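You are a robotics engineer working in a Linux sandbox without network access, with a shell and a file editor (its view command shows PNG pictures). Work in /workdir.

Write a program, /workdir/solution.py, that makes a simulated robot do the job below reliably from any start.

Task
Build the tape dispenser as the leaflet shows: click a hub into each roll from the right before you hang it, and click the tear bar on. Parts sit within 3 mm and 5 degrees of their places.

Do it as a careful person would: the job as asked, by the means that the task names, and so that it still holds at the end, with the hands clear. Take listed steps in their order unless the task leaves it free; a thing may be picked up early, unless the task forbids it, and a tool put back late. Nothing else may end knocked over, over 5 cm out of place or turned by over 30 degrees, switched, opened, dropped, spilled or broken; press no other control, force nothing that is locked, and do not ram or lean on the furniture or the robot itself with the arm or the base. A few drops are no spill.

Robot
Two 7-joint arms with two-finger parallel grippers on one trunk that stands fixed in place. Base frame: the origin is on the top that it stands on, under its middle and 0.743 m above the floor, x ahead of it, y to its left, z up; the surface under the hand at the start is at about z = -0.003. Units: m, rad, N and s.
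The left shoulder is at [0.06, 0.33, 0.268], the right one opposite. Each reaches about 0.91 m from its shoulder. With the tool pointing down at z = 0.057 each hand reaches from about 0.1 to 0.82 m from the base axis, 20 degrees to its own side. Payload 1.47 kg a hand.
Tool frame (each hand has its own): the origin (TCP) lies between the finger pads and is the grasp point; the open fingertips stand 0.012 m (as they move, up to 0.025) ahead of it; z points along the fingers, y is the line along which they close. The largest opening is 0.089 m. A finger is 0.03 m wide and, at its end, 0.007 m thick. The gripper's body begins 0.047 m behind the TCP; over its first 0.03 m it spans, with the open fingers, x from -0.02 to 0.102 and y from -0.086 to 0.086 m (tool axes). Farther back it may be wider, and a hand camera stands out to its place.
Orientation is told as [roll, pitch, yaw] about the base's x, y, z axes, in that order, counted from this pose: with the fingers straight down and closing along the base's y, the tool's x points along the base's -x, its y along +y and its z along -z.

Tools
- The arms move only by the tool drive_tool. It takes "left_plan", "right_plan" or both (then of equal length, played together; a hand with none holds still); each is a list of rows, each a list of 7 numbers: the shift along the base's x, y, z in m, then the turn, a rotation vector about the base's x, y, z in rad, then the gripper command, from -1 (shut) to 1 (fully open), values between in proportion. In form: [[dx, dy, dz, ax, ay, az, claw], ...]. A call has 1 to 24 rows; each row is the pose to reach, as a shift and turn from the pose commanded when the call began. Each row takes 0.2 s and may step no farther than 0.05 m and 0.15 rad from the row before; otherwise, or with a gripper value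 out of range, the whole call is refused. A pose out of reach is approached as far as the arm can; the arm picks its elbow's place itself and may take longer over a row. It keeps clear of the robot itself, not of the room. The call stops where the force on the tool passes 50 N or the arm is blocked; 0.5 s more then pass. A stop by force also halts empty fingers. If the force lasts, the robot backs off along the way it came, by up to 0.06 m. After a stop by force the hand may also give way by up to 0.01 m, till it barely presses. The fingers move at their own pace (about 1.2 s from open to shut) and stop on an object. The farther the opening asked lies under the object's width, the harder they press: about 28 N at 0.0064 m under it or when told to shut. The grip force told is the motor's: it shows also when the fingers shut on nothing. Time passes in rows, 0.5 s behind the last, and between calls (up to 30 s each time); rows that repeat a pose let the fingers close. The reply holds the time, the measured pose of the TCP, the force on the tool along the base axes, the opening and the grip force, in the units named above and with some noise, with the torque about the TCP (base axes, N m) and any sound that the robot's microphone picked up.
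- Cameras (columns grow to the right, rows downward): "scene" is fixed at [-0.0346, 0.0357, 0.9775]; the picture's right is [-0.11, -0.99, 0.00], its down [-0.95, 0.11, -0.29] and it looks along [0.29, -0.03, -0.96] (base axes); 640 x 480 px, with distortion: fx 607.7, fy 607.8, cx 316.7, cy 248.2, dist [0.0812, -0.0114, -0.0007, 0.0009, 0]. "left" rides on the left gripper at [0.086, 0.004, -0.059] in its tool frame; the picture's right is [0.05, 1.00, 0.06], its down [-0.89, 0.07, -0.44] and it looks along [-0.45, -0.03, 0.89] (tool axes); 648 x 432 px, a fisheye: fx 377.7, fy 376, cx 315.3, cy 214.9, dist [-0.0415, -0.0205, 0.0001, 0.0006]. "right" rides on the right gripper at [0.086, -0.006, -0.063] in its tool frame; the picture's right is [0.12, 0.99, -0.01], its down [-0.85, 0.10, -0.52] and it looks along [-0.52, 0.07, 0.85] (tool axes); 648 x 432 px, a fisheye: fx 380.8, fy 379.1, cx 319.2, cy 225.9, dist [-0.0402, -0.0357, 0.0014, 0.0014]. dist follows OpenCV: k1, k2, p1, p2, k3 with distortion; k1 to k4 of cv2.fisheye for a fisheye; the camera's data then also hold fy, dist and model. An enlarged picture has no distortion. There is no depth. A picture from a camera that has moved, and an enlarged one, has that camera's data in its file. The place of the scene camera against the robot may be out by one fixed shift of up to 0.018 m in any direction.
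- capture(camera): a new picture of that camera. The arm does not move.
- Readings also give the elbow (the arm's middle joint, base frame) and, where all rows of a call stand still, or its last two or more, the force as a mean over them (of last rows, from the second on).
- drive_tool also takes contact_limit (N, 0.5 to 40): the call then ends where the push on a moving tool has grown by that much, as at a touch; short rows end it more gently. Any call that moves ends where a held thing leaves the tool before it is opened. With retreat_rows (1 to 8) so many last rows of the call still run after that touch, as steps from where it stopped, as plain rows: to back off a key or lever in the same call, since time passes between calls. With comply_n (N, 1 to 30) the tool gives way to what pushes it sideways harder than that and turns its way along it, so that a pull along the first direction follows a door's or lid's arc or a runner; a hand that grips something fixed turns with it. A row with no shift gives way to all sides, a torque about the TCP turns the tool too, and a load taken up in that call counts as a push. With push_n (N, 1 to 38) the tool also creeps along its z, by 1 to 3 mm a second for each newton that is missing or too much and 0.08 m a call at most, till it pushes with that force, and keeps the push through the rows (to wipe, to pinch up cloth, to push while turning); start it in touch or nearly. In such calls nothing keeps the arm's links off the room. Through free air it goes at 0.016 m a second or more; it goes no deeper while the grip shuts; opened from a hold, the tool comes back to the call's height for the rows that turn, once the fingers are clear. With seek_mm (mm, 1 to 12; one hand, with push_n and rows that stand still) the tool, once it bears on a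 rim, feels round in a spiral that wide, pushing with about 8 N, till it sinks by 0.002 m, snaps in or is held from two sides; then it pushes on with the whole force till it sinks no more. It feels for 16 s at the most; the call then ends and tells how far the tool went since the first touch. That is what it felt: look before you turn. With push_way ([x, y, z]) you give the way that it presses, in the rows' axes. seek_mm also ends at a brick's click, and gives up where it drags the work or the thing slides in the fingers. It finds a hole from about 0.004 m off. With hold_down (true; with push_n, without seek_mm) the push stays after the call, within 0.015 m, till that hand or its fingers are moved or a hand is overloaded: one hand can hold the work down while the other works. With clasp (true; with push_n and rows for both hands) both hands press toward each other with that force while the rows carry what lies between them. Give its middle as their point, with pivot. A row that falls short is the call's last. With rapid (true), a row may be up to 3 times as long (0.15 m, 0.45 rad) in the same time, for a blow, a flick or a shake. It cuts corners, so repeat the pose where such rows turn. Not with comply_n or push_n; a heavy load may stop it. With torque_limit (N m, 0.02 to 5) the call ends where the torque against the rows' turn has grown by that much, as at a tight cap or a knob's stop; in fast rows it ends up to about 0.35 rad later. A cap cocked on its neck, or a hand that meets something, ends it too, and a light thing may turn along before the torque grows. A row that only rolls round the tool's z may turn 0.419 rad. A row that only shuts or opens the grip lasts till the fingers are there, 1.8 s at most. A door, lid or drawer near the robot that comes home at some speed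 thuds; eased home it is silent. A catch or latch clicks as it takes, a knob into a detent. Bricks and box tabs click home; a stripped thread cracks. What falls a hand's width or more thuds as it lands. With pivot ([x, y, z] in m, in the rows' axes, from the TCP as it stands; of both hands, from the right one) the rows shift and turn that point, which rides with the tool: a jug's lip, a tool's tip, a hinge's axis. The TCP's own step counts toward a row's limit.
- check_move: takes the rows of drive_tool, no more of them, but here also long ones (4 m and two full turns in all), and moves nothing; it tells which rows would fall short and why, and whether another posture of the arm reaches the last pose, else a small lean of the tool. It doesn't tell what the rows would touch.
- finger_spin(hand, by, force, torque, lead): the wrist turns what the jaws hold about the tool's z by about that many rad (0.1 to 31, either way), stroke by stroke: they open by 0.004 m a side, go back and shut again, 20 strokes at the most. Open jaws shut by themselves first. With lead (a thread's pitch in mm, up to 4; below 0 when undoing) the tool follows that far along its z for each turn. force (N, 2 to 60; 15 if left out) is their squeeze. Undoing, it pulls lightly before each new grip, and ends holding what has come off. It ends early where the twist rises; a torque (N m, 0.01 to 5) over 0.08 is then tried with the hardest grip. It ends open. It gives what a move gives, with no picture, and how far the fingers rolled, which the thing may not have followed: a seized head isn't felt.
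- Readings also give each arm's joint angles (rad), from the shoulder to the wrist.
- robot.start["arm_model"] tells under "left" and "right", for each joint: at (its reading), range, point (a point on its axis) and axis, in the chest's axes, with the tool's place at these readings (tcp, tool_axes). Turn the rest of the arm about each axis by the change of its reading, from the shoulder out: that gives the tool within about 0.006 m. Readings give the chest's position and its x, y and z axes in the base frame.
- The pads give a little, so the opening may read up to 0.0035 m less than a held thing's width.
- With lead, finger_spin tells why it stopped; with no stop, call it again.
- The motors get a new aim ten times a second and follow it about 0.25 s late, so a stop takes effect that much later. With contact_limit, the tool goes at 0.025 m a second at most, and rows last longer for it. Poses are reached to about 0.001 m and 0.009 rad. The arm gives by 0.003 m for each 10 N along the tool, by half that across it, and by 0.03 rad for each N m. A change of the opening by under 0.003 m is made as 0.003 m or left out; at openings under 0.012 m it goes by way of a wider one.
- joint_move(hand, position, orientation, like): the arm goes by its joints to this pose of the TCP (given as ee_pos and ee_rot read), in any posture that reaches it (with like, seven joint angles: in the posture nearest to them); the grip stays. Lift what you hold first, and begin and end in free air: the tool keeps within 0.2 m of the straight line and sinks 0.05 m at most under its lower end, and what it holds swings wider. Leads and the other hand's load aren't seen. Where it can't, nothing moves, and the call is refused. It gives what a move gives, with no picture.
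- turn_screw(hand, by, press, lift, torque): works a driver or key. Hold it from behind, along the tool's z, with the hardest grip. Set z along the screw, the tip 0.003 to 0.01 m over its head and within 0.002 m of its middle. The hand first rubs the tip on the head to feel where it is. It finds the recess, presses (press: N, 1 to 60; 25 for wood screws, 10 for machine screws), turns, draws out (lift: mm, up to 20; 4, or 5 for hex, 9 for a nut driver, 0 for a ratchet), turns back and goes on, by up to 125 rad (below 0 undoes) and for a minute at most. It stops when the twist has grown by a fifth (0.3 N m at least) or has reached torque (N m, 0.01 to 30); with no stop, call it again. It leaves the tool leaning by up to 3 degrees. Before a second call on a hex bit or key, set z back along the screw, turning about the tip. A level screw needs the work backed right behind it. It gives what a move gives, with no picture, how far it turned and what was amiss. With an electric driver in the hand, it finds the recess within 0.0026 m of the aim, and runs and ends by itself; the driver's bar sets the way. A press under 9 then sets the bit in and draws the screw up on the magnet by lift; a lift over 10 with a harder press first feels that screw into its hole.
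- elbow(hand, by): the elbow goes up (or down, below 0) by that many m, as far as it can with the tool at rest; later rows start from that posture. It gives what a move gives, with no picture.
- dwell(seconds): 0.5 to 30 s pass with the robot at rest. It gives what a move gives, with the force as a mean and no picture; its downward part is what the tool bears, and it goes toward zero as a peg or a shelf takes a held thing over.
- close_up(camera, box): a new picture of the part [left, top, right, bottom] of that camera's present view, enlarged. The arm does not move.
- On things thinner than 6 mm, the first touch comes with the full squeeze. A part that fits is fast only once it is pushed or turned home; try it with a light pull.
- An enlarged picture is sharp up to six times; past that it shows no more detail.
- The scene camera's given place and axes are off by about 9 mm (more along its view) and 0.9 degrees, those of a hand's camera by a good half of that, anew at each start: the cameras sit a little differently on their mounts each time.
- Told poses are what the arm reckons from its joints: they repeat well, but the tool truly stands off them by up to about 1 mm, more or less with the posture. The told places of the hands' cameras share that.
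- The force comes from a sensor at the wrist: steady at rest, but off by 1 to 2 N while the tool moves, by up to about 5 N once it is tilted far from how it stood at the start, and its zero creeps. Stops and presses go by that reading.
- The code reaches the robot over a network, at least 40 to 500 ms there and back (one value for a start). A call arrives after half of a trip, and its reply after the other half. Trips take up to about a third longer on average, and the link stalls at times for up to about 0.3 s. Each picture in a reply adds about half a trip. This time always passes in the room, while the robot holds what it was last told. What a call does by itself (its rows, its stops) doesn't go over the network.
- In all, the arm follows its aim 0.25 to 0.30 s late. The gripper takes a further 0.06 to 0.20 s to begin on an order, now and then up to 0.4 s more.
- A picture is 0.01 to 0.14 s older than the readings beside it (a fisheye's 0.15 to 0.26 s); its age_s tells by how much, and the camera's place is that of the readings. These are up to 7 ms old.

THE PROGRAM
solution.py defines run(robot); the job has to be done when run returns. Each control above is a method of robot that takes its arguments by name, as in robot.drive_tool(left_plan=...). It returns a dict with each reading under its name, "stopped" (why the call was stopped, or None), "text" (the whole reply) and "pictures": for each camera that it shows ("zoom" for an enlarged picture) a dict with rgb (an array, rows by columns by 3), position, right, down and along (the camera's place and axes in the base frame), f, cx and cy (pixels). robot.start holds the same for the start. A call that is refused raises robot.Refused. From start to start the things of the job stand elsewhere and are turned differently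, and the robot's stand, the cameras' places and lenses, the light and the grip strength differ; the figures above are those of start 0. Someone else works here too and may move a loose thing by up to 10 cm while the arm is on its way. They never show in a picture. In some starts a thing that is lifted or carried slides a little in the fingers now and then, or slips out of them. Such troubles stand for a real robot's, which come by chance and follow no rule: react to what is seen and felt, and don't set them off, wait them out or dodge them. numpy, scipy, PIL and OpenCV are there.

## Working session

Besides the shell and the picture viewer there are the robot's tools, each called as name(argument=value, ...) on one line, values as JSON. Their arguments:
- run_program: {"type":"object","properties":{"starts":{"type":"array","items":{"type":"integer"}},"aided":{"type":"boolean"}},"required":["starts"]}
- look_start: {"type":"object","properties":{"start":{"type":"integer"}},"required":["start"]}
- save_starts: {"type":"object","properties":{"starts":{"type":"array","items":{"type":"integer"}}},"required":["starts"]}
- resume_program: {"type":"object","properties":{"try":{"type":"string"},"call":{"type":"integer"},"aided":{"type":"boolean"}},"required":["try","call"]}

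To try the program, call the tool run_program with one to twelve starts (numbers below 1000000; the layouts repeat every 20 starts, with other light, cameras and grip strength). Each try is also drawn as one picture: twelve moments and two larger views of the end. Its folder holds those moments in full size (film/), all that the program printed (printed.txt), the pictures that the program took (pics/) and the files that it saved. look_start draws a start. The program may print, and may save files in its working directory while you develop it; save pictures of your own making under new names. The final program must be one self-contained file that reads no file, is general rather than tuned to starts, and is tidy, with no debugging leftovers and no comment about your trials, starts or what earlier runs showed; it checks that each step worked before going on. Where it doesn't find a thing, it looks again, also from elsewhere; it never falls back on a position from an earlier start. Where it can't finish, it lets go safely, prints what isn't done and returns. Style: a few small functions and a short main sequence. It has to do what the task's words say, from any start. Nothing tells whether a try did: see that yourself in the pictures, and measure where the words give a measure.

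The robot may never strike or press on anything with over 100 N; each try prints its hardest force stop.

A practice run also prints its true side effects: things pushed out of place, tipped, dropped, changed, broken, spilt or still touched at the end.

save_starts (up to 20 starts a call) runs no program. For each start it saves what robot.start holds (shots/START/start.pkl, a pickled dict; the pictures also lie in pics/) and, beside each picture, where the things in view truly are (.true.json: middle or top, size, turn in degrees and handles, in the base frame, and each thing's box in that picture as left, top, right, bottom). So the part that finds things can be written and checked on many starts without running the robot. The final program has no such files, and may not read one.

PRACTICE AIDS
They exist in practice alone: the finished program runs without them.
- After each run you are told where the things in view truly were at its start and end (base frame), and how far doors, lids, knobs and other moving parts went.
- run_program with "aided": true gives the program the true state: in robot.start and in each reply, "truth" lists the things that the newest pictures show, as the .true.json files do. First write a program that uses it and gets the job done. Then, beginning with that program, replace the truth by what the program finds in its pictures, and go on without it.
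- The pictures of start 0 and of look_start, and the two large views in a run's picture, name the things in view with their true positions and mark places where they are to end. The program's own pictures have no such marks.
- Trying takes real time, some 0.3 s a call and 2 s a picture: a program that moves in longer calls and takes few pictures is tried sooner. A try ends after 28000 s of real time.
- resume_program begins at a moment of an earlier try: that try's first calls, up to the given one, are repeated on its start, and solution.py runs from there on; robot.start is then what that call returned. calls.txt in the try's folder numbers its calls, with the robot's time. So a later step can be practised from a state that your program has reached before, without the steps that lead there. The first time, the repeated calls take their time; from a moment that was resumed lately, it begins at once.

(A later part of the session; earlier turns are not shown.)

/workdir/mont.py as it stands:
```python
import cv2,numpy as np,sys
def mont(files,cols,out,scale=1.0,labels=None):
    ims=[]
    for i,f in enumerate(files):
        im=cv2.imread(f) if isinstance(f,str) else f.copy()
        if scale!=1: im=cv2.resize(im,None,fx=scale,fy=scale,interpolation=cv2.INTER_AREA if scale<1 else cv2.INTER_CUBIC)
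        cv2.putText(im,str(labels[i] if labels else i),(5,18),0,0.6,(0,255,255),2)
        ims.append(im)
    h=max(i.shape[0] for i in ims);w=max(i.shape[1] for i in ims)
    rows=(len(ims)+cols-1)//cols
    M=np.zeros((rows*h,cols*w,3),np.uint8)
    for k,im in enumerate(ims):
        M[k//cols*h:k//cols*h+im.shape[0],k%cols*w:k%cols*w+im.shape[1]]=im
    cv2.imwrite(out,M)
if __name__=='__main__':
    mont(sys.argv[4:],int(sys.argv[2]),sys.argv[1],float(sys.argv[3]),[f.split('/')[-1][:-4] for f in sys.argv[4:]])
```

```bash
cd /workdir && sed -n 335,366p src/1_shapes.py && cat src/5_planning.py src/6_handling.py
```

```text
    def put(self, place, carrier=None):
        self.carrier, self.local = carrier, place if carrier is None else inv(carrier.pose) @ place

    def update(self, place):
        """Takes over a refined pose; a round part keeps its turn about its own axis."""
        place, axes = rigid(place), self.pose[:3, :3]
        if self.kind.round:
            place[:3, :3] = turn(swing(axes[:, 0], place[:3, 0])) @ axes
        self.put(place, self.carrier)

    def lose(self):
        self.last_place = self.pose[:3, 3]
        self.put(None)

    def sized(self, place=None):
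        return (self.pose if place is None else place) @ pose(axes=np.eye(3) * self.scale)

    def standoff(self, grip, gap):
        """The tool's pose, in the part's frame, with the fingertips this far short of the part."""
        hold = grip.tool(self.scale)
        nearest = apply(self.sized(inv(hold)), self.kind.shape.corners)[:, 2].min()
        return hold @ pose(Z * (nearest - gap - fingertip(grip.opening(self.scale))))

    def alikes(self, place=None):
        """The poses in which the part looks just the same."""
        place = self.pose if place is None else place
        level = np.arctan2(-place[2, 1], place[2, 2])
        rolls = level + np.arange(36) * pi / 18 if self.kind.round else [0]
        return [place @ pose(axes=turn(X * roll) @ turn(Z * flip))
                for roll in rolls for flip in (0, pi)[:1 + self.kind.reversible]]


# ---------------------------------------------------------------- planning moves

GAZE = turn(Y * -0.4) @ Z   # in the tool frame: where a camera sees best, past its fingers


def best_of(options):
    """Options are tuples that begin with their cost."""
    return min(options, key=lambda option: option[0], default=(np.inf,))


def cheapest(options):
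    return best_of(options)[0]


class Planner(Bench):
    """Chooses poses that suit the arms, and ways to them that keep clear of everything."""

    def __init__(self, robot):
        super().__init__(robot)
        self.tried = []   # poses chosen in the present step
        self.vacated = []  # places that parts were taken from
        self.parks = {}

    def unease(self, hand, tool, opening=None):
        """The arm's strain, and a cost for nearing the leaflet, the wall or cupboards on it at either side."""
        x, y, z = apply(inv(self.room), np.vstack([hand.shoulder, hand.spine(tool)])).T
        before = excess(-0.23, np.maximum(x, x[0]))   # an arm that stands beside one cannot reach round it
        cupboards = norm([before, excess(0.59, abs(y)), excess(0.35, z)], axis=0)[1:].min()
        leaflet = LEAFLET.shape.distance(apply(inv(self.leaflet.pose) @ tool, gripper(89).points[::5]))
        return (hand.strain(tool, opening) + overstep(0.09 + 0.02 * hand.bumps, cupboards, 0.012)
                + overstep(abs(y).max(), 0.55, 0.1) + overstep(x.max(), 0.02, 0.02)
                + overstep(x[-1], excess(z[-1], 0.32) - 0.12, 0.04) + overstep(0.02, leaflet, 0.005))

    def clearance(self, tool, opening, *but):
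        """How near a gripper, sliding forward to this pose, comes to the table, the trays' rims and the things."""
        body = gripper(round(opening / MM)).points
        if tool[2, 2] > -0.95:
            body = np.vstack([body, body[::2] - 0.025 * Z, body[::2] - 0.05 * Z])
        points = apply(tool, body)
        floor = self.table + np.where(body[:, 2] > -0.03, 0, 0.037)
        return min((points[:, 2] - floor).min(),
                   *(thing.kind.shape.distance(apply(inv(thing.sized()), points)) - 0.012 * (thing is self.leaflet)
                     for thing in self.known(*but)))

    def cost(self, hand, tool, opening, *but):
        """How awkward it is to work at this pose, and to come down to it."""
        if tool[2, 2] > -0.6 or abs(hand.arm(tool)[2]) > 2.95:
            return np.inf
        clearance = self.clearance(tool, opening, *but) / MM
        return (max(self.unease(hand, each, opening) for each in (tool, raised(tool, 0.12)))
                + 0.5 * abs(tool[2, 1]) + 0.1 * excess(4, clearance) + 2 * excess(0.5, clearance))

    def aloft(self, hand, tool):
        """The pose over this one at which the hand and its load clear all that is on the table."""
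        load = [apply(part.sized(part.local), part.kind.shape.corners) for part in self.carried_by(hand)]
        corners = np.vstack([gripper(round(hand.opening / MM)).corners, *load])
        return raised(tool, excess(self.table + 0.135, apply(tool, corners)[:, 2].min()))

    def way(self, hand, goal):
        """Up, across and down to the goal. The way across bends where a straight one would be awkward."""
        up = self.aloft(hand, hand.aim)
        straight = hand.route([up, self.aloft(hand, goal)], 0.035, 0.12)[len(hand.route([up], 0.035, 0.12)) - 1:]
        shares = np.sin(np.linspace(0, pi, len(straight)))

        def bent(bend):
            return [pose(bend * share) @ tool for share, tool in zip(shares, straight)]

        def cost(bend):
            return 8 * norm(bend) + np.mean([self.unease(hand, tool) for tool in bent(bend)[::2]])

        bends = span(min(0.12, 0.012 * len(straight), cost(0 * X) / 8), 0.04)
        return [self.aloft(hand, tool) for tool in bent(min(grid(bends, bends, [0]), key=cost))] + [goal]

    def choose(self, options):
        """The best of the options (cost, hand, pose, ...), counting the way there and earlier tries."""
        least, best = 25, None
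        for cost, hand, tool, *rest in sorted(options, key=lambda option: option[0])[:60]:
            cost += 0.25 * sum(norm(tool - earlier) < 0.04 for earlier in self.tried) ** 2
            if cost < least - 0.1:
                first, *later = (self.unease(hand, each) for each in self.way(hand, tool))
                cost += excess(max(later), max(first, later[-1], 1))
                if cost < least:
                    least, best = cost, (hand, tool, *rest)
        if best is None:
            raise Setback("no hand gets there")
        note("chose", least, best[0].name, best[1][:3, 3], *lean_and_yaw(best[1]))
        self.tried.append(best[1])
        return best

    def vantage(self, hand, target, penalty=lambda tool: 0, heights=(0.3,)):
        """An easy pose, at one of these heights over the table, from which the hand sees the target."""
        def facing(x, y, height, yaw):
            upright = pose((x, hand.side * y, self.table + height), turn(Z * yaw) @ DOWN)
            lean = swing(upright[:3, :3] @ GAZE, target - (upright @ hand.mount)[:3, 3])
            return pose(upright[:3, 3], turn(0.8 * lean) @ upright[:3, :3])

        def cost(tool):
            seen = apply(inv(tool), target) - hand.mount[:3, 3]
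            return (self.unease(hand, tool) + 2 * norm(seen) + 4 * tool[2, 3] + 0.1 * norm(tool - hand.aim)
                    + 3 * excess(norm(swing(seen, GAZE)), 0.2) + penalty(tool))

        places = grid(span(0.16, 0.05) + 0.34, span(0.36, 0.07) + 0.22, heights, np.arange(8) * pi / 4)
        return self.choose([(cost(tool), hand, tool) for tool in (facing(*place) for place in places)])[1]

    def park(self, hand, work, always=False):
        """Takes a hand to its own side, looking at the base, if it is in the way of the other's work."""
        swept = np.vstack([hand.mate.spine(tool) for tool in hand.mate.route(work, 0.1, 0.6)])

        def intrusion(tool, margin=0.25):
            aside = hand.side * (inv(self.room) @ tool)[1, 3]
            gaps = cdist(hand.spine(tool), swept).min(1)
            return 15 * excess(margin, gaps).sum() + overstep(0.2, gaps.min(), 0.02) + 10 * excess(margin - 0.07, aside)

        if intrusion(hand.aim, 0.22) or always and norm(hand.aim - self.parks.get(hand, 0)) > 0.05:
            self.parks[hand] = self.vantage(hand, self.base.pose[:3, 3] + 0.04 * Z, intrusion, (0.22, 0.38))
            hand.sweep(self.way(hand, self.parks[hand]))

    def travel(self, hand, goal, then=(), watched=False):
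        way = self.way(hand, goal)
        self.park(hand.mate, [*way, *then], watched)
        hand.sweep(way)

    def seatings(self, hand, part, hold, opening, seat):
        """Options for setting a part into a seat, with the tool at the pose hold in the part's frame."""
        if seat is None:
            return [(0,)]
        return [(self.cost(hand, alike @ hold, opening, part), hand, alike @ hold, alike) for alike in part.alikes(seat)]

    def prospect(self, hand, part, grip, seat):
        """The cost of all that follows once this hand has the part in this grip."""
        hold = grip.tool(part.scale)
        if grip.then:
            return grip.cost + 2 + cheapest(self.passings(hand.mate, part, grip, hold, seat))
        return grip.cost + cheapest(self.seatings(hand, part, hold, grip.opening(part.scale), seat))

    def takings(self, hand, part, seat=None):
        """Options for getting a part into this hand, each with the cost of setting it in afterwards."""
        if part.carrier is not None:
            return [(0, part.grip)] * ((part.carrier is hand) != part.grip.passes % 2)
        options, alikes = [], part.alikes()
        for grip in part.kind.grips:
            picker, hold, opening = (hand, hand.mate)[grip.passes % 2], grip.tool(part.scale), grip.opening(part.scale)
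            tools = [alike @ hold for alike in alikes if (alike @ hold)[2, 2] < -0.6]
            if tools:
                cost = (self.prospect(picker, part, grip, seat)
                        + 6 * any(self.carried_by(each) for each in (self.hands if grip.then else [picker]))
                        + 4 * excess(-picker.side * (inv(self.room) @ part.pose)[1, 3], 0.05))
                options += [(cost + self.cost(picker, tool, opening, part) + 2.5 * abs(tool[2, 1]), picker, tool, part, grip)
                            for tool in tools]
        return options

    def passings(self, hand, part, grip, hold, seat):
        """Options (cost, grip) for this hand to take over a part from the other's grip, at the pose hold."""
        options, other = [], gripper(round(grip.width * part.scale) + 4)
        for own in grip.then:
            points = apply(inv(hold) @ own.tool(part.scale), gripper(round(own.opening(part.scale) / MM)).points)
            options.append((0.5 * excess(8, other.distance(points) / MM) + self.prospect(hand, part, own, seat), own))
        return options

    def free_spot(self, part):
        """The tool's pose for setting a held part down clear of all things and of their holders."""
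        hand, things = part.carrier, self.known(part, self.leaflet)
        taken = np.array([thing.pose[:2, 3] for thing in things] + self.vacated)
        radii = np.array([thing.kind.shape.radius for thing in things] + [0.04] * len(self.vacated))
        tools = [pose((x, hand.side * y, self.table + 0.03), turn(Z * yaw) @ DOWN)
                 for x, y, yaw in grid(span(0.18, 0.03) + 0.33, span(0.3, 0.03) + 0.15, (1.2, 2.8, 4.4))]
        return min(tools, key=lambda tool: self.cost(hand, tool, WIDE_OPEN, part)
                   + overstep(radii + part.kind.shape.radius, norm(taken - tool[:2, 3], axis=1), 0.02))

    def meet(self, part, other, penalty=lambda place: 0):
        """Holds a part out over the table's middle, with the other tool at this pose in its frame."""
        hand, own = part.carrier, inv(part.local)
        down, leftward = direction(own[:3, 2] + other[:3, 2]), direction(other[:3, 2] - own[:3, 2]) * hand.side
        level = np.array([np.cross(down, leftward), leftward, -down])

        def cost(place):
            held = self.carried_by(hand) + self.carried_by(hand.mate)
            return penalty(place) + sum(
                max(self.unease(each, tool), self.unease(each, tool @ BACK))
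                + 100 * excess(0.008, self.clearance(tool, WIDE_OPEN, *held))
                for each, tool in ((hand, place @ own), (hand.mate, place @ other)))

        places = [pose((x, self.base.pose[1, 3] + y, self.table + 0.21), turn(Z * yaw) @ turn(Y * pitch) @ level)
                  for x, y, pitch, yaw in grid((0.36, 0.3, 0.42), (0, -0.06, 0.06), span(0.85, 0.4), (0, 0.3, -0.3))]
        *_, place = self.choose([(cost(place), hand, place @ own @ BACK, place) for place in places])
        self.travel(hand, place @ own @ BACK)
        hand.mate.sweep(self.way(hand.mate, place @ other @ BACK))
        hand.go(place @ own)
        hand.mate.go(place @ other, step=0.02)

    def withdraw(self):
        """Takes the hands away from each other and up from the table."""
        close = norm((self.left.aim - self.right.aim)[:3, 3]) < 0.16
        for hand in self.hands:
            if close or hand.aim[2, 3] < 0.12 and not self.carried_by(hand):
                hand.move(hand.aim @ BACK, step=0.02)
        for hand in self.hands:
            if norm(self.aloft(hand, hand.aim) - hand.aim) > 0.005:
                hand.move(self.aloft(hand, hand.aim))


# ---------------------------------------------------------------- handling

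class Worker(Planner):
    """Keeps track of the parts, takes them up and sets them down."""

    def survey(self):
        """Calibrates the cameras, finds the things on the table and reads the leaflet."""
        views, shift = [], -0.015 * (len(self.tried) % 4) * X
        self.tried.append(pose(shift))
        for hand in sorted(self.hands, key=lambda hand: hand.side * hand.pose[1, 3]):
            hand.sweep([raised(hand.aim, excess(0.3, hand.aim[2, 3]))])
            for x, y, pitch in ((0.36, 0.04, 0.05), (0.31, 0.12, 0.4), (0.36, 0.26, 0.4)):
                hand.sweep([pose(shift + (x, hand.side * y, 0.3), turn(Y * pitch) @ turn(Z * hand.side * y) @ DOWN)])
                views.append(hand.photo())
            calibrate(hand, views[-3:])
        self.find_leaflet(views)
        self.measure_kit(views, self.find_base(views, np.arange(0, 2 * pi, 0.07), (0.96, 1.04), 0.03))
        for hand in self.hands:
            self.travel(hand, self.vantage(hand, apply(self.room, np.array([-0.26, 0.27 * hand.side, 0]))))
            views.append(hand.photo())
        for kind in dict.fromkeys(part.kind for part in self.parts):
            self.find(kind, views, (0.31, 0), (0.29, 0.56))
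        return self.read_leaflet(views)

    def look_round(self, place):
        """Pictures of a place on the table from two sides."""
        hand, views = self.left if (inv(self.room) @ pose(place))[1, 3] > 0 else self.right, []
        if self.carried_by(hand):
            hand = hand.mate
        for _ in range(2):
            before = (hand.aim @ hand.mount)[:3, 3]
            self.travel(hand, self.vantage(hand, place, lambda tool: 20 * excess(0.12, norm((tool @ hand.mount)[:3, 3] - before))))
            views.append(hand.photo())
        return views

    def seek(self, kind):
        """The parts of a kind that are not built in. Looks for missing ones, ever farther afield."""
        places = [part.last_place * (1, 1, 0) for part in self.spare(kind) if part.pose is None and part.last_place is not None]
        places += list(apply(self.room, grid((-0.26, -0.42, -0.12), (0.27, -0.27, 0), [0])))
        for place in places:
            if all(part.pose is not None for part in self.spare(kind)):
                break
            views = self.look_round(place)
            for part in self.known(self.base, self.leaflet):
                if part.carrier is None and norm(part.pose[:2, 3] - place[:2]) < 0.15 and not self.scrutinise(part, views):
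                    part.lose()
            for floor, each in product((3, BASE_HEIGHT), dict.fromkeys([kind] + [part.kind for part in self.parts])):
                self.find(each, views, place, (0.22, 0.22), floor)
        parts = [part for part in self.spare(kind) if part.pose is not None]
        if not parts:
            raise Setback(f"no {kind.name} is to be found")
        return ([part for part in parts if part.carrier is not None]
                or [part for part in parts if norm((part.pose - self.base.pose)[:2, 3]) < 0.1] or parts)

    def seek_base(self):
        """Finds the base after it has been moved; gives the pictures taken of it."""
        self.withdraw()
        views, was = self.look_round(self.base.pose[:3, 3]), self.base.pose
        self.base.update(self.find_base(views, np.arctan2(was[1, 0], was[0, 0]) + span(0.8, 0.07), [self.base.scale]))
        return views + [views[-1].hand.portrait(self.base)]

    def check_hold(self, part, views):
        """Sees how a part sits in the fingers now, for it may have slid or dropped out."""
        tool, views = part.carrier.pose, sorted(views, key=lambda view: view.hand is part.carrier)
        turns = [(tool @ pose(axes=turn(Y * angle)) @ part.sized(part.local))[:3, :3] for angle in span(0.5, 0.04)]
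        spots = apply(tool, part.local[:3, 3] + grid(span(0.022, 0.002), [0], span(0.022, 0.002)))
        slid = [rigid(trial) for _, trial in search(views, part.kind, turns, spots, 0.002, 3)]
        same, other = (self.best_fit(part, [self.guess(part, trial) for trial in trials], views)
                       for trials in ([part.pose], slid + [raised(part.pose, -0.006)]))
        score, place = other if other[0] > same[0] + 0.1 else same
        note("hold", part.name, same[0], other[0], (inv(tool) @ place - part.local)[:3, 3] * 1000, rotvec(rigid(inv(tool) @ place)[:3, :3] @ part.local[:3, :3].T), (inv(tool) @ place)[:3, 3] * 1000)
        if score < 0.7 * FOUND:
            part.grip = None
            raise Setback(f"the {part.name} is not in the hand as it should be")
        part.update(place)

    def sight(self, part, views):
        """Brings the pose of a part up to date, or finds that it has been moved."""
        if part.carrier in self.hands:
            self.check_hold(part, views)
        elif not self.confirm(part, views):
            if part is self.base:
                self.seek_base()
            else:
                part.lose()
            raise Setback(f"the {part.name} is not where it was")

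    def grasp(self, hand, part, grip):
        """Brings the open fingers down round a part, from just clear of it, and closes them."""
        hold = grip.tool(part.scale)
        hand.settle(part.pose @ part.standoff(grip, 0.004))
        hand.move(part.pose @ hold, step=0.004, contact_limit=6)
        if norm((hand.pose - part.pose @ hold)[:3, 3]) > 0.004:
            hand.move(part.pose @ part.standoff(grip, 0.012), step=0.01)
            raise Setback(f"something is in the way of the {part.name}")
        hand.jaws(0)
        if abs(hand.opening + MM - grip.width * self.unit) > 0.004:
            hand.jaws(max(grip.opening(part.scale), hand.opening + 0.006))
            raise Setback(f"the {part.name} is not between the fingers")
        local = inv(hand.pose) @ part.pose
        squared = turn(swing(local[:3, :3] @ grip.closing, Y)) @ local[:3, :3]
        part.put(hand.pose @ pose(local[:3, 3] * (1, 0, 1), squared), hand)
        part.grip = grip

    def pick(self, options):
        """Takes up a part in the best of these ways, looking at it twice on the way down."""
        hand, tool, part, grip = self.choose(options)
        part.put(tool @ inv(grip.tool(part.scale)))
        for other in self.carried_by(hand):
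            self.put_back(other)
        hand.jaws(grip.opening(part.scale))
        above = self.aloft(hand, part.pose @ part.standoff(grip, 0.012))
        self.travel(hand, min((above @ pose(Y * shift) for shift in (0.06, -0.06)),
                              key=lambda aside: self.unease(hand, aside)), then=[tool])
        views = [hand.portrait(part)]
        self.sight(part, views)
        hand.go(above, part.pose @ part.standoff(grip, 0.012))
        self.sight(part, views + [hand.portrait(part)])
        self.grasp(hand, part, grip)
        part.source = hand.pose
        self.vacated.append(part.pose[:2, 3])
        hand.go(raised(hand.aim, 0.025), step=0.01)
        return part

    def hand_over(self, part, seat):
        giver, taker = part.carrier, part.carrier.mate
        for other in self.carried_by(taker):
            self.put_back(other)
        _, grip = best_of(self.passings(taker, part, part.grip, inv(part.local), seat))
        taker.jaws(grip.opening(part.scale))
        self.meet(part, part.standoff(grip, 0.025))
        views = [giver.portrait(part), taker.portrait(part)]
        self.sight(part, views)
        self.compare([part], views)
        self.grasp(taker, part, grip)
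        part.source = None
        giver.jaws(giver.opening + 0.008)
        self.withdraw()

    def take(self, kind, hands, seat=None):
        """Gets a part of this kind into one of these hands, in a grip that is fit for setting it in."""
        parts = self.seek(kind)
        part = parts[0]
        if part.carrier is None:
            part = self.pick([option for each in product(hands, parts) for option in self.takings(*each, seat)])
        while part.grip.then:
            self.hand_over(part, seat)
        return part

    def put_back(self, part):
        """Sets a part down gently, if possible where it was taken from."""
        hand, low = part.carrier, self.free_spot(part) if part.source is None else part.source
        self.travel(hand, raised(low, 0.05))
        hand.move(raised(low, -0.02), step=0.003, contact_limit=5)
        hand.jaws(hand.opening + 0.01)
        part.lose()
        self.withdraw()

    def recover(self, afresh=False):
        """Notes what has been dropped, and sets down what is held amiss. Afresh, forgets where the loose parts lie."""
        for hand in self.hands:
            for part in self.carried_by(hand):
                hand.jaws(0)
                if hand.opening < 0.003:
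                    part.lose()
                    hand.jaws(WIDE_OPEN)
        self.withdraw()
        for part in self.parts:
            if part.carrier in self.hands and part.grip is None:
                self.put_back(part)
            elif afresh and part.carrier is None and part.pose is not None:
                part.lose()
```

```bash
cd /workdir && cat src/7_job.py src/dbg.py t13.py; cat ed.py lg.sh
```

```text
# ---------------------------------------------------------------- building

class Builder(Worker):
    """Joins the parts."""

    def seat(self, place):
        return pose(np.array(place) * self.unit)

    def look_at(self, hand, target, part):
        """Pictures of a part and what it goes into, from both cameras; this hand's comes last."""
        middle = (2 * target.pose + part.pose)[:3, 3] / 3
        return [each.photo(middle, target.kind.shape.radius + 0.04) for each in (hand.mate, hand)]

    def check_fingers(self, part):
        """Fingers that stand out far beside a roll would catch a side plate: it has to be gripped anew."""
        if part.kind in WITH_HUB.values() and part.grip in BY_RIM and abs(part.local[0, 3]) > 0.006:
            part.grip = replace(part.grip, then=BY_FACES + RELAY)
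            raise Setback(f"the {part.name} has slid in the fingers")

    def insert(self, part, target, seat, outward):
        """Lines a held part up with its seat on the target, and slides it in by feel."""
        hand, hover = part.carrier, part.kind.entry * self.unit + 0.005

        def tool(out):
            return target.pose @ pose(outward * out) @ seat @ inv(part.local)

        def short():
            return (inv(target.pose) @ part.pose - seat)[:3, 3] @ outward

        for _ in range(4):
            views = self.look_at(hand, target, part)
            self.sight(part, views)
            self.sight(target, views)
            self.compare([target, part], views)
            self.check_fingers(part)
            off = inv(hand.pose) @ tool(hover + 0.01)
            note("off", off[:3, 3] * 1000, rotvec(off[:3, :3]))
            if norm(off[:3, 3]) < 0.003 and norm(rotvec(off[:3, :3])) < 0.05:
                break
            hand.go(tool(max(short(), hover + 0.01)), step=0.02)
            hand.go(tool(hover + 0.01), step=0.005, contact_limit=8)
        hand.snapped = False
        hand.settle(tool(hover))
        hand.move(tool(-0.002), step=0.002, contact_limit=8)
        note("SHORT", part.name, (inv(target.pose) @ part.pose - seat)[:3, 3] * 1000)
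        for feeling in ({}, {"seek_mm": 3.5}):
            if short() > part.kind.guided * MM:
                hand.drive([hand.aim] * 4, push_n=10, push_way=(target.pose[:3, :3] @ -outward).tolist(), **feeling)
                hand.aim = hand.pose
                note("SOUGHT", part.name, (inv(target.pose) @ part.pose - seat)[:3, 3] * 1000, feeling)
        if short() > part.kind.guided * MM:
            hand.move(tool(hover + 0.01), step=0.005)
            raise Setback(f"the {part.name} does not go into its place")

    def press(self, hand, target, outward):
        """Presses toward the target, harder and harder, till it clicks or something slips; then eases off."""
        out, zero, hardest = target.pose[:3, :3] @ outward, hand.read("ft_force"), 0

        def push():
            return (hand.read("ft_force") - zero) @ out

        for _ in range(30):
            step, hardest = pose(-out * min(3, (44 - push()) / 3.5) * MM), max(hardest, push())
            note("P", push(), (inv(target.pose) @ hand.pose)[:3, 3] @ outward * 1000)
            if hand.snapped or not hardest - 3 < push() < 36 + 4 * (target is self.base) or not hand.drive([step @ hand.aim] * 2):
                break
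        note("CLICK", hand.snapped, push(), float(hand.mate.read("grasp_force")))
        for _ in range(6):
            if push() > 2.5:
                hand.move(hand.pose, step=0.005)
        return hand.snapped

    def press_on_face(self, part, target, outward, face, straddle):
        """Lets go of a part and presses it home with the fingers, set this far apart, on its face."""
        hand, out = part.carrier, target.pose[:3, :3] @ outward
        tips = apply(inv(part.local), grid((-0.015, 0.015), [0], [fingertip(straddle)]))
        hand.jaws(hand.opening + 0.011)
        clear = pose(out * (face * self.unit + 0.006 - (tips @ outward).min())) @ hand.pose
        hand.go(clear, step=0.005)
        hand.jaws(straddle)
        if self.press(hand, target, outward):
            hand.move(pose(out * 0.012) @ clear, step=0.005)
        return hand.snapped

    def inspect(self, part):
        """Checks that a part that was let go of sits in its seat on the base."""
        views, seat = self.look_at(self.nearest(part, self.hands), self.base, part), part.local
        if not self.confirm(self.base, views):
            views = self.seek_base()
        seated = agreement(self.compare([self.base], views)[part])
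        elsewhere = agreement(self.compare([self.base, part], views)[part])
        off = inv(seat) @ part.local
        askew = norm(swing(X, off[:3, 0]) if part.kind.round else rotvec(off[:3, :3]))
        amiss = norm(off[:3, 3]) > 3 * MM or askew > np.radians(5)
        note("INSPECT", part.name, seated, elsewhere, off[:3, 3] * 1000, np.degrees(askew))
        if max(seated, elsewhere) < 0.8 * FOUND or amiss and elsewhere > seated + 0.1:
            part.put(part.pose)
            raise Setback(f"the {part.name} does not sit in its place")
        part.local = seat

    def set_in(self, kind, seat):
        """Takes a part of this kind to its seat on the base, and lets go of it there."""
        part = self.take(kind, self.hands, self.base.pose @ seat)
        hand = part.carrier
        _, tool, seat = self.choose(
            self.seatings(hand, part, inv(part.local), hand.opening + 0.01, self.base.pose @ seat))
        seat = inv(self.base.pose) @ seat
        self.travel(hand, self.aloft(hand, tool), then=[tool], watched=True)
        self.insert(part, self.base, seat, Z)
        fast = kind is not BAR or self.press(hand, self.base, Z) or self.press_on_face(part, self.base, Z, BAR_TOP, 0.007)
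        hand.jaws(part.grip.width * self.unit + 0.01)
        part.put(self.base.pose @ seat, self.base if fast else None)
        if not fast:
            raise Setback(f"the {part.name} has not clicked")
        hand.move(hand.aim @ BACK, step=0.02)
        hand.jaws(WIDE_OPEN)
        return part

    def fill(self, kind, place):
        """Sees to it that a part of this kind sits at this place. The bar's proof is its click."""
        seat = self.seat(place)
        there = [part for part in self.carried_by(self.base) if norm((part.local - seat)[:3, 3]) < 0.01]
        part = there[0] if there else self.set_in(kind, seat)
        if kind is not BAR:
            self.inspect(part)

    def click_hub_into(self, kind, place):
        """Holds a roll in the hand that will hang it at this place, and presses a hub in with the other."""
        (roll,), hubs, seat = self.seek(kind), self.seek(HUB), self.base.pose @ self.seat(place)
        if roll.carrier is None and roll.pose[:3, 0] @ self.room[:3, 1] < 0:
            roll.put(roll.pose @ HALF_TURN)
        ways = {hand: best_of(option for hub in hubs for option in self.takings(hand, hub)) for hand in self.hands}
        hand = min(self.hands, key=lambda hand: ways[hand][0] + cheapest(self.takings(hand.mate, roll, seat)))
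        if ways[hand][0] < np.inf and ways[hand][-1].then:
            self.take(HUB, [hand])
        self.take(kind, [hand.mate], seat)
        hub = self.take(HUB, [hand])
        if roll.carrier is None:
            raise Setback("both hands were needed for the hub")
        facing = pose(axes=turn(X * 2.6 * hand.side * np.sign(roll.local[0, 0])))
        start = self.seat((HUB_HOME + 9, 0, 0)) @ facing
        self.meet(hub, inv(pose(X * 0.05) @ start) @ inv(roll.local), lambda place: 10 * excess(0.3, place[2, 0]))
        self.insert(hub, roll, start, X)
        if not self.press_on_face(hub, roll, X, HUB_FLANGE, 0.016):
            hand.jaws(0)
            hub.put(roll.pose @ self.seat((HUB_HOME, 0, 0)) @ facing, hand)
            hand.move(pose(roll.pose[:3, 0] * 0.05) @ hand.aim, step=0.005)
            roll.local = roll.local @ HALF_TURN
            raise Setback("the hub does not click in from this side")
        self.parts.remove(hub)
        roll.kind = WITH_HUB[kind]
        self.withdraw()
        hand.jaws(WIDE_OPEN)

    def attempt(self, step, *arguments):
        """Does a step, and after a setback goes on from whatever state things are in."""
        self.tried = []
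        for count in range(TRIES):
            try:
                if count and self.room is not None:
                    self.recover(afresh=count % 4 == 0)
                return step(*arguments)
            except (Setback, self.left.robot.Refused) as setback:
                print(f"Setback: {setback}.")
        raise Setback("too many setbacks")

    def finish(self):
        """Sets down whatever is still held, and takes the hands clear."""
        for part in self.parts:
            part.grip = None
        self.recover()
        for hand in self.hands:
            self.park(hand, [hand.mate.aim], always=True)


def run(robot):
    builder = Builder(robot)
    steps = [("the survey and all after it",)]
    try:
        rolls = builder.attempt(builder.survey)
        steps = [(f"side plate {k + 1}", builder.fill, PLATE, (x, SLOT_Y, 27.5)) for k, x in enumerate(SLOTS)]
        steps += [("guide roller", builder.fill, ROLLER, (0, FORK_Y, 22.2)),
                  ("tear bar", builder.fill, BAR, (0, PIN_Y, 14.5))]
        for roll, x in zip(rolls, (-45.8, 40.8)):
            steps += [(f"hub of the {roll.name}", builder.click_hub_into, roll, (x, SLOT_Y, 51)),
                      (roll.name, builder.fill, WITH_HUB[roll], (x, SLOT_Y, 51))]
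        while steps:
            note("STEP", steps[0][0])
            builder.attempt(*steps[0][1:])
            steps.pop(0)
        print("The tape dispenser is built.")
    except Setback:
        print("Not done:", ", ".join(step[0] for step in steps))
    if builder.room is not None:
        with suppress(Setback):
            builder.attempt(builder.finish)


# ================= development only
import pickle, time, traceback
LOGF = []; KEYS = set()
T0 = time.time()
def fmt(v):
    if isinstance(v, (float, np.floating)): return f"{round(float(v), 3 if abs(v) < 1 else 2 if abs(v) < 10 else 1):g}"
    if isinstance(v, (np.ndarray, list, tuple)): return "[" + " ".join(fmt(x) for x in v) + "]"
    return str(v)
def note(*a): LOGF.append(" ".join(fmt(v) for v in a).replace(".000 ", " ").replace(".000]", "]"))
class Spy:
    def __init__(s, robot): s.r = robot; s.start = robot.start; s.Refused = robot.Refused; s.n = 0
    def __getattr__(s, name):
        def call(**k):
            s.n += 1
            rep = getattr(s.r, name)(**k)
            if name == "drive_tool":
                h = "left" if "left_plan" in k else "right"
                extra = [l[:150] for l in rep["text"].splitlines() if not l.startswith(("t:", "left_", "right_", "chest", "left joints", "right joints", "head"))]
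                new = set(rep) - KEYS; KEYS.update(new)
                if new: note('KEYS', str({k: rep[k] for k in new if k not in ('text', 'pictures')})[:600])
                note(f"  #{s.n}", h[0], rep["t"], np.array(rep[h + "_ee_pos"]) * 1000, rep[h + "_ee_rot"], "F", str(rep[h + "_ft_force"]), "w", rep[h + "_width"] * 1000,
                     "q", str(np.round(rep[h + "_joint angles"], 1).tolist()), {a: b for a, b in k.items() if "plan" not in a} or "", *extra)
            elif name == "elbow": note(f"  #{s.n} elbow", k["hand"], rep[k["hand"] + "_elbow"])
            return rep
        return call
VIEWS = []
_init = View.__init__
def _spy_init(self, picture, hand):
    _init(self, picture, hand)
    self.index = len(VIEWS)
    state = [(p.name, [k.shape for k in [BASE,LEAFLET,PLATE,ROLLER,BAR,HUB,YELLOW,SILVER,*WITH_HUB.values()]].index(p.kind.shape), p.scale, p.pose, p.carrier and p.carrier.name) for p in [BENCH[0].base, BENCH[0].leaflet, *BENCH[0].parts]] if BENCH else None
    VIEWS.append(dict(pic={k: v for k, v in picture.items() if k != "rgb"}, hand=hand.name, told=hand.told_mount, mount=hand.mount, opening=hand.opening, state=state, balance=hand.balance, room=BENCH[0].room, grippers=self.grippers, call=getattr(hand.robot, "n", 0)))
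    note("  view", self.index, hand.name)
View.__init__ = _spy_init
BENCH = []
_binit = Bench.__init__
def _spy_bench(self, robot): _binit(self, robot); BENCH[:] = [self]
Bench.__init__ = _spy_bench
_run, _print = run, print
def print(*a): note("PRINT", *a); _print(*a)
def run(robot):
    try: _run(Spy(robot))
    except Exception as e: note(traceback.format_exc()); _print('EXC', repr(e)[:200])
    finally:
        for p in [BENCH[0].base, *BENCH[0].parts] if BENCH else []:
            if p.pose is not None: note("END", p.name, p.pose[:3, 3] * 1000, p.pose[:3, 0], p.scale)
        open("log.txt", "w").write("\n".join(LOGF) + "\n"); pickle.dump(VIEWS, open("views.pkl", "wb"))
        _print("real", round(time.time() - T0), "cpu", round(time.process_time()))
from bench import *
import bench
def register(b,view,part):
    best=(0,None)
    for way in (0*X,X,Y,-X,-Y):
        cam=Guess(pose(axes=turn(0.006*way))@view.from_world,0.0003,0.005); fixed=Guess(part.sized(),0,0); ss=[]
        for m in [part,*b.carried_by(part)]:
            others=[apply(t.sized(),t.kind.shape.triangles) for t in b.known(m)]
            ss.append(Sight(view,m.kind,cam,fixed,inv(part.sized())@m.sized(),apply(cam.first,np.vstack(view.grippers+others))))
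        s=agreement(refine(ss))
        if s>best[0]: best=(s,cam.pose())
    view.tool=inv(best[1])@inv(view.hand.mount)
def reg(b,part,views):
    b.confirm(b.base,views); register(b,views[0],b.base); b.check_hold(part,views); b.compare([b.base,part],views)
def stiff(b,part,views):
    b.confirm(b.base,views); register(b,views[0],b.base)
    G=S.Guess
    class G2(G):
        def __init__(s,first,shift,angle,size=()):
            if np.isscalar(shift) and shift<=MM: shift,angle=shift*.05,angle*.05
            G.__init__(s,first,shift,angle,size)
    S.Guess=G2
    try: b.check_hold(part,views); b.compare([b.base,part],views)
    finally: S.Guess=G
if __name__=='__main__':
  C,E=evaluate([current,own,reg,stiff])
  for c,e in zip(C,E):
    if abs(e[[0,2,3]]).max()>1.7: print(c[0][4:],c[2][-1],*e.round(1))
def sub(f,a,b):
    f='/workdir/src/'+f if '/' not in f else f
    s=open(f).read(); assert s.count(a)==1,(f,a,s.count(a)); open(f,'w').write(s.replace(a,b))
def between(f,a,e,new):
    f='/workdir/src/'+f if '/' not in f else f
    s=open(f).read(); assert s.count(a)==1,(f,a,s.count(a)); i=s.index(a); j=s.index(e,i+len(a)) if e else len(s); open(f,'w').write(s[:i]+new+s[j:])
#!/bin/bash
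# lg.sh run pattern before after [nth]
n=$(grep -n -E "$2" runs/$1/log.txt | sed -n "${5:-1}p" | cut -d: -f1); sed -n "$((n>$3?n-$3:1)),$((n+$4))p" runs/$1/log.txt | sed -E "$([ -z "$Q" ] && echo 's/ q \[[^]]*\]//')" | cut -c1-${W:-150}
```

```bash
cd /workdir && cat off.py bench.py; ls runs | tail -20; grep -n -E "STEP|PRINT|found|hold|INSPECT" runs/032_start36/log.txt | cut -c1-140 | head -70
```

```text
"""offline harness"""
import os; os.environ['OMP_NUM_THREADS']='1'; os.environ['OPENBLAS_NUM_THREADS']='1'
import glob,pickle,json,sys,time,types
import numpy as np, cv2
cv2.setNumThreads(1)
np.set_printoptions(precision=3,suppress=True,linewidth=200)
src=''.join(open(f).read() for f in sorted(glob.glob('/workdir/src/[1-9]_*.py')))
open('/tmp/sol_off.py','w').write(src)
sys.path.insert(0,'/tmp')
import sol_off as S
from sol_off import *
from mont import mont
def fmt(v):
    if isinstance(v,(float,np.floating)): return f"{v:.3f}"
    if isinstance(v,(np.ndarray,list,tuple)): return "["+" ".join(fmt(x) for x in v)+"]"
    return str(v)
QUIET=[False]
S.note=lambda *a: None if QUIET[0] else print(' '.join(fmt(v) for v in a))
class FakeRobot:
    def __init__(s,n): s.start=pickle.load(open(f'/workdir/shots/{n%20}/start.pkl','rb'))
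def truth(n):
    T={}
    for f in glob.glob(f'/workdir/shots/{n}/pics/*.true.json'):
        for t in json.load(open(f))['things']: T[(t['name'],tuple(t['centre']) if 'centre' in t else None)]=t
    return list(T.values())
def loadrun(run,told=False,only=None):
    n=int(run.split('start')[1]); b=Bench(FakeRobot(n))
    V=pickle.load(open(f'/workdir/runs/{run}/views.pkl','rb'))
    files=sorted(glob.glob(f'/workdir/runs/{run}/pics/*zoom.png'))
    views=[]
    for i,(v,f) in enumerate(zip(V,files)):
        h=b.left if v['hand']=='left' else b.right
        h.told_mount=v['told']; h.balance=v.get('balance',1.0); h.mount=v['told'] if told else v['mount']
        if only is not None and i not in only: views.append(None); continue
        h.reply=dict(h.reply); h.reply[h.name+'_width']=v['opening']
        w=View(dict(v['pic'],rgb=cv2.imread(f)[...,::-1]),h); w.grippers=v.get('grippers') or [apply(w.tool,gripper(round(v['opening']/MM)).triangles)]; w.rec=v; w.index=i
        views.append(w)
    return b,views
def setstate(b,view):
    K=[BASE,LEAFLET,PLATE,ROLLER,BAR,HUB,YELLOW,SILVER,*WITH_HUB.values()]; P=[]
    for name,k,scale,po,carrier in view.rec['state']: p=Part(K[k]); p.scale=scale; p.put(po); p.held=carrier; P.append(p)
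    b.base,b.leaflet,*b.parts=P; b.room=view.rec.get('room')
def draw(view,items,up=1,screens=None):
    """items: (shape,to_camera)"""
    im=np.uint8(np.clip(view.image,0,255))[...,::-1].copy()
    im=np.uint8(255*(im/255)**0.7)
    if up!=1: im=cv2.resize(im,None,fx=up,fy=up,interpolation=cv2.INTER_CUBIC)
    for shape,tc in items:
        _,px,nr,rim=outline(view,shape,tc,np.zeros((0,3,3)) if screens is None else screens)
        for p,n,r in zip(px,nr,rim):
            q=(p+.5)*up-.5
            cv2.circle(im,tuple(np.int32(q*16)),10,(0,255,0) if r else (255,0,255),-1,cv2.LINE_AA,4)
    return im
def drawall(b,view,up=1):
    return draw(view,[(p.kind.shape,view.from_world@p.sized()) for p in b.known()],up)
def load6(n):
    import dat
    L,T=dat.load(f'006_start{n}'); b=Bench(FakeRobot(n)); views=[]
    for e in L:
        h=b.left if e['hand']=='left' else b.right
        h.reply=dict(h.reply); h.reply[h.name+'_width']=e['width']
        w=View(e['pic'],h); w.grippers=[apply(w.tool,gripper(round(e['width']/MM)).triangles)]; w.tag=e['tag']; w.width=e['width']; views.append(w)
    return b,views
def true_scale(T): return np.mean([x['size'][2]/.162 for x in T if 'roller' in x['name']]+[x['size'][0]/.18 for x in T if 'base' in x['name']]+[x['size'][0]/.15 for x in T if 'bar' in x['name']])
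def show(b,view,part,size=440,refit=True,pad=25):
    g=b.guess(part); shape=part.kind.shape
    if refit: b.fit({part:g},[view])
    others=[apply(t.sized(),t.kind.shape.triangles) for t in b.known(part)]
    s=Sight(view,part.kind,Guess(view.from_world,0,0),g,pose(),apply(view.from_world,np.vstack(view.grippers+others))); tc=s.to_camera()
    sc=agreement(s.support())
    ch,px,nr,rim=outline(view,shape,tc,s.screens)
    allpx=view.pixels(apply(tc,shape.corners)); lo,hi=allpx.min(0)-pad,allpx.max(0)+pad; k=size/(hi-lo).max(); lo=(lo+hi)/2-size/k/2
    im=cv2.warpAffine(np.uint8(255*(view.image[...,::-1]/255)**0.7),np.array([[k,0,-lo[0]*k],[0,k,-lo[1]*k]]),(size,size),flags=cv2.INTER_CUBIC)
    if len(ch):
        off,cl=view.edges_near(px,nr,4); close=(abs(off)<max(1.0,0.8*MM*view.focal/norm(tc[:3,3])))&(cl>0.15)
        col=view.mask(part.kind.colour)[view.cells(px-2.5*nr)]|shape.trim[ch]
        for p,r,c,o in zip(px,rim,close,col):
            cv2.circle(im,tuple(np.int32((p-lo)*k*16)),20 if r else 6,((0,255,0) if o else (255,128,0)) if c else (0,255,255),-1,cv2.LINE_AA,4)
    cv2.putText(im,f'v{view.index} {sc:.2f}',(5,size-8),0,0.6,(255,255,255),2)
    return im
def nearest(b,view,name):
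    return min([p for p in b.known() if name in p.name],key=lambda p:norm(view.pixels(apply(view.from_world,p.pose[:3,3]))-view.size/2))
def shows(items,cols=3,size=440,refit=True,pad=25):
    ims=[]
    for run,i,name in items:
        n=len(glob.glob(f'/workdir/runs/{run}/pics/*zoom.png')); i%=n
        b,views=loadrun(run,only=[i]); setstate(b,views[i])
        part=[p for p in b.parts if p.held in('left','right')][0] if name=='held' else nearest(b,views[i],name)
        ims.append(show(b,views[i],part,size,refit,pad))
    mont(ims,cols,'/workdir/v/a.png',1)
def sethand(view):
    h=view.hand; h.reply=dict(h.reply); h.reply[h.name+'_ee_pos']=view.tool[:3,3]; h.reply[h.name+'_ee_rot']=Rotation.from_matrix(view.tool[:3,:3]@DOWN).as_euler('xyz'); h.reply[h.name+'_width']=view.rec['opening']
def worker(run,idx):
    b,views=loadrun(run,only=idx); b.__class__=Builder; views=[views[i] for i in idx]
    setstate(b,views[-1])
    for v in views: sethand(v)
    for p in b.parts:
        if p.held: p.put(p.pose,{'left':b.left,'right':b.right,'base':b.base}[p.held])
    return b,views
def raw(items,cols=3,size=440,gamma=0.6):
    ims=[]
    for run,i in items:
        im=cv2.imread(sorted(glob.glob(f'/workdir/runs/{run}/pics/*zoom.png'))[i]); k=size/max(im.shape[:2])
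        ims.append(cv2.resize(np.uint8(255*(im/255)**gamma),None,fx=k,fy=k,interpolation=cv2.INTER_AREA))
    mont(ims,cols,'/workdir/v/a.png',1,[i for _,i in items])
from off import *
import re
from multiprocessing import Pool
QUIET[0]=True
def cases(run):
    L=open(f'runs/{run}/log.txt').read().splitlines(); out=[]; pairs=[]; vs=[]; last=None; fin=None
    for l in L:
        m=re.match(r'  #\d+ ([lr]) \S+ \[(.*?)\] \[(.*?)\]',l)
        if m: last=(m[1],np.array(m[2].split(),float)/1000,np.array(m[3].split(),float))
        if l.startswith('  view'): vs.append(int(l.split()[1]))
        if l.startswith('off '): pairs.append(vs[-2:])
        if l.startswith(('SHORT','SOUGHT')): fin=last
        if l.startswith('INSPECT'):
            if float(l.split()[3])>0.45 and pairs: out.append((run,' '.join(l.split()[1:3]),pairs,fin))
        if l.startswith(('STEP','PRINT')): pairs=[]
    return out
def load(case):
    run,name,pairs,fin=case
    idx=[i for p in pairs for i in p]
    b,views=worker(run,idx[2:]+idx[:2]); views=views[-2:]+views[:-2]
    part=[p for p in b.parts if p.carrier in b.hands][0]
    return b,part,[views[k:k+2] for k in range(0,len(views),2)]
def error(b,part,fin):
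    T=pose(fin[1],Rotation.from_euler('xyz',fin[2]).as_matrix()@DOWN)
    P=inv(b.base.pose)@T@part.local
    if part.kind is PLATE:
        p=apply(P,-33*b.unit*Z)/b.unit; return p-(min(SLOTS,key=lambda x:abs(x-p[0])),SLOT_Y,-5.5)
    return P[:3,3]/b.unit-{BAR:(0,PIN_Y,14.5),ROLLER:(0,FORK_Y,22.2)}[part.kind]
def evaluate(methods,name='side plate',pat='runs/03[12]*',verbose=False):
    C=[c for r in sorted(glob.glob(pat)) for c in cases(r[5:]) if c[1]==name]
    global M; M=methods
    with Pool(2) as p: E=np.array(p.map(one,C))
    for k,m in enumerate(methods): print(m.__name__,len(C),'mean',E[:,k].mean(0).round(2),'sd',E[:,k].std(0).round(2),'max',abs(E[:,k]).max(0).round(1),'x>1.3:',(abs(E[:,k,0])>1.3).sum())
    return C,E
def one(c):
    R=[]
    for m in M:
        b,part,pairs=load(c)
        for views in pairs:
            for v in views: sethand(v)
            try: m(b,part,views)
            except Setback: pass
        R.append(error(b,part,c[3]))
    return R
def current(b,part,views): b.check_hold(part,views); b.confirm(b.base,views); b.compare([b.base,part],views)
def own(b,part,views): current(b,part,views[1:])
def ownhold(b,part,views): b.check_hold(part,views[1:]); b.confirm(b.base,views); b.compare([b.base,part],views)
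def blind(b,part,views): b.confirm(b.base,views[1:])
if __name__=='__main__': evaluate([current,own,ownhold,blind])
024_start24
024_start26
024_start49
026_start22
027_start22
028_start22
029_start22
030_start21
031_start32
031_start34
031_start35
031_start38
031_start41
031_start69
032_start28
032_start31
032_start33
032_start36
032_start39
032_start44
36:found side plate [0.423 0.189 0.039] [-0.002 -0.002 1]
44:found side plate [0.439 0.318 0.039] [0.004 -0.002 1]
52:found side plate [0.453 0.35 0.038] [0.004 -0.001 1]
60:found side plate [0.425 0.257 0.038] [0.002 -0.002 1]
68:found tear bar [0.303 0.316 0.015] [-0.002 -0.055 0.998]
76:found guide roller [0.349 0.305 0.015] [0.007 -0.022 1]
83:found yellow roll [0.248 -0.162 0.041] [0.008 0.03 1]
89:found silver roll [0.358 -0.18 0.04] [0.008 0.048 0.999]
97:found hub [0.231 -0.262 0.028] [0.011 -0.029 1]
105:found hub [0.341 -0.279 0.028] [0.012 0.011 1]
107:STEP side plate 1
139:hold side plate 0.484 0.486 [-0.323 -0.057 0.437] [-0.001 0.029 0.001] [-0.983 -0.057 5.38]
149:hold side plate 0.62 0.577 [-2.14 1.12 0.853] [0.009 0.058 0.024] [-4.17 0.578 7.45]
167:INSPECT side plate 0.517 0.527 [0.567 0.086 -2.32] 0.952
168:STEP side plate 2
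193:hold side plate 0.394 0.699 [-0.065 0.192 0.433] [0.002 0.004 -0.003] [-0.068 0.192 5.57]
203:hold side plate 0.48 0.661 [-1.17 -0.44 3.73] [0.004 -0.063 -0.024] [-1.31 -0.123 9.36]
213:hold side plate 0.6 0.669 [0.455 -0.131 -1.52] [-0.004 0.007 0.01] [-1.66 0.008 9.38]
235:INSPECT side plate 0.146 0.125 [0.165 0.6 0.883] 1.9
236:PRINT Setback: the side plate does not sit in its place.
247:PRINT Setback: the side plate is not where it was.
284:found side plate [0.421 0.192 0.056] [0.06 -0.206 0.977]
305:hold side plate 0.404 0.757 [-1.04 0.487 1.68] [0.001 0.05 -0.004] [-1.6 0.487 7.98]
319:hold side plate 0.509 0.59 [1.71 0.078 -1.4] [0.005 -0.015 -0.003] [0.148 0.449 6.5]
340:PRINT Setback: the side plate does not go into its place.
349:hold side plate 0.556 0.547 [-2.04 -0.497 1.46] [-0.006 0.035 0.004] [-2.01 -0.144 8.07]
363:hold side plate 0.579 0.546 [0.393 1.04 -0.543] [-0.012 0.042 -0.005] [-1.96 0.43 8]
377:hold side plate 0.5 0.503 [2.04 -0.29 -1.87] [0.023 0.039 0.016] [-0.253 0.228 6.14]
391:hold side plate 0.422 0.533 [8.22 0.249 -2.87] [0 -0.119 -0.021] [7.43 0.658 3.61]
410:PRINT Setback: the base is not to be seen.
425:found side plate [0.425 0.186 0.036] [-0.027 -0.012 1]
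448:found tear bar [0.305 0.317 0.012] [-0.002 0.001 1]
456:found guide roller [0.351 0.305 0.013] [-0.007 0.002 1]
466:found silver roll [0.478 0.245 0.041] [0.171 -0.001 0.985]
494:found side plate [0.301 0 0.018] [1 -0.009 -0.009]
548:hold side plate 0.326 0.796 [-8.61 -0.452 1.76] [-0.019 0.036 -0.09] [-1.18 0.207 5.37]
558:hold side plate 0.499 0.636 [-0.911 -0.16 -0.802] [0.006 -0.013 0.012] [-1.53 0.145 4.82]
585:INSPECT side plate 0.146 0.153 [-1.03 0.774 2.48] 5.84
586:PRINT Setback: the side plate does not sit in its place.
597:PRINT Setback: the side plate is not where it was.
634:found yellow roll [0.251 -0.159 0.043] [-0.004 -0.029 1]
694:found side plate [0.311 0.059 0.04] [-0.195 0.202 0.96]
752:PRINT Setback: the side plate is not where it was.
795:found side plate [0.441 0.186 0.048] [0.093 -0.084 0.992]
803:found silver roll [0.361 -0.175 0.043] [-0.011 0.006 1]
823:PRINT Setback: the side plate is not where it was.
824:PRINT Not done: side plate 2, side plate 3, side plate 4, guide roller, tear bar, hub of the silver roll, silver roll, hub of the yellow
```

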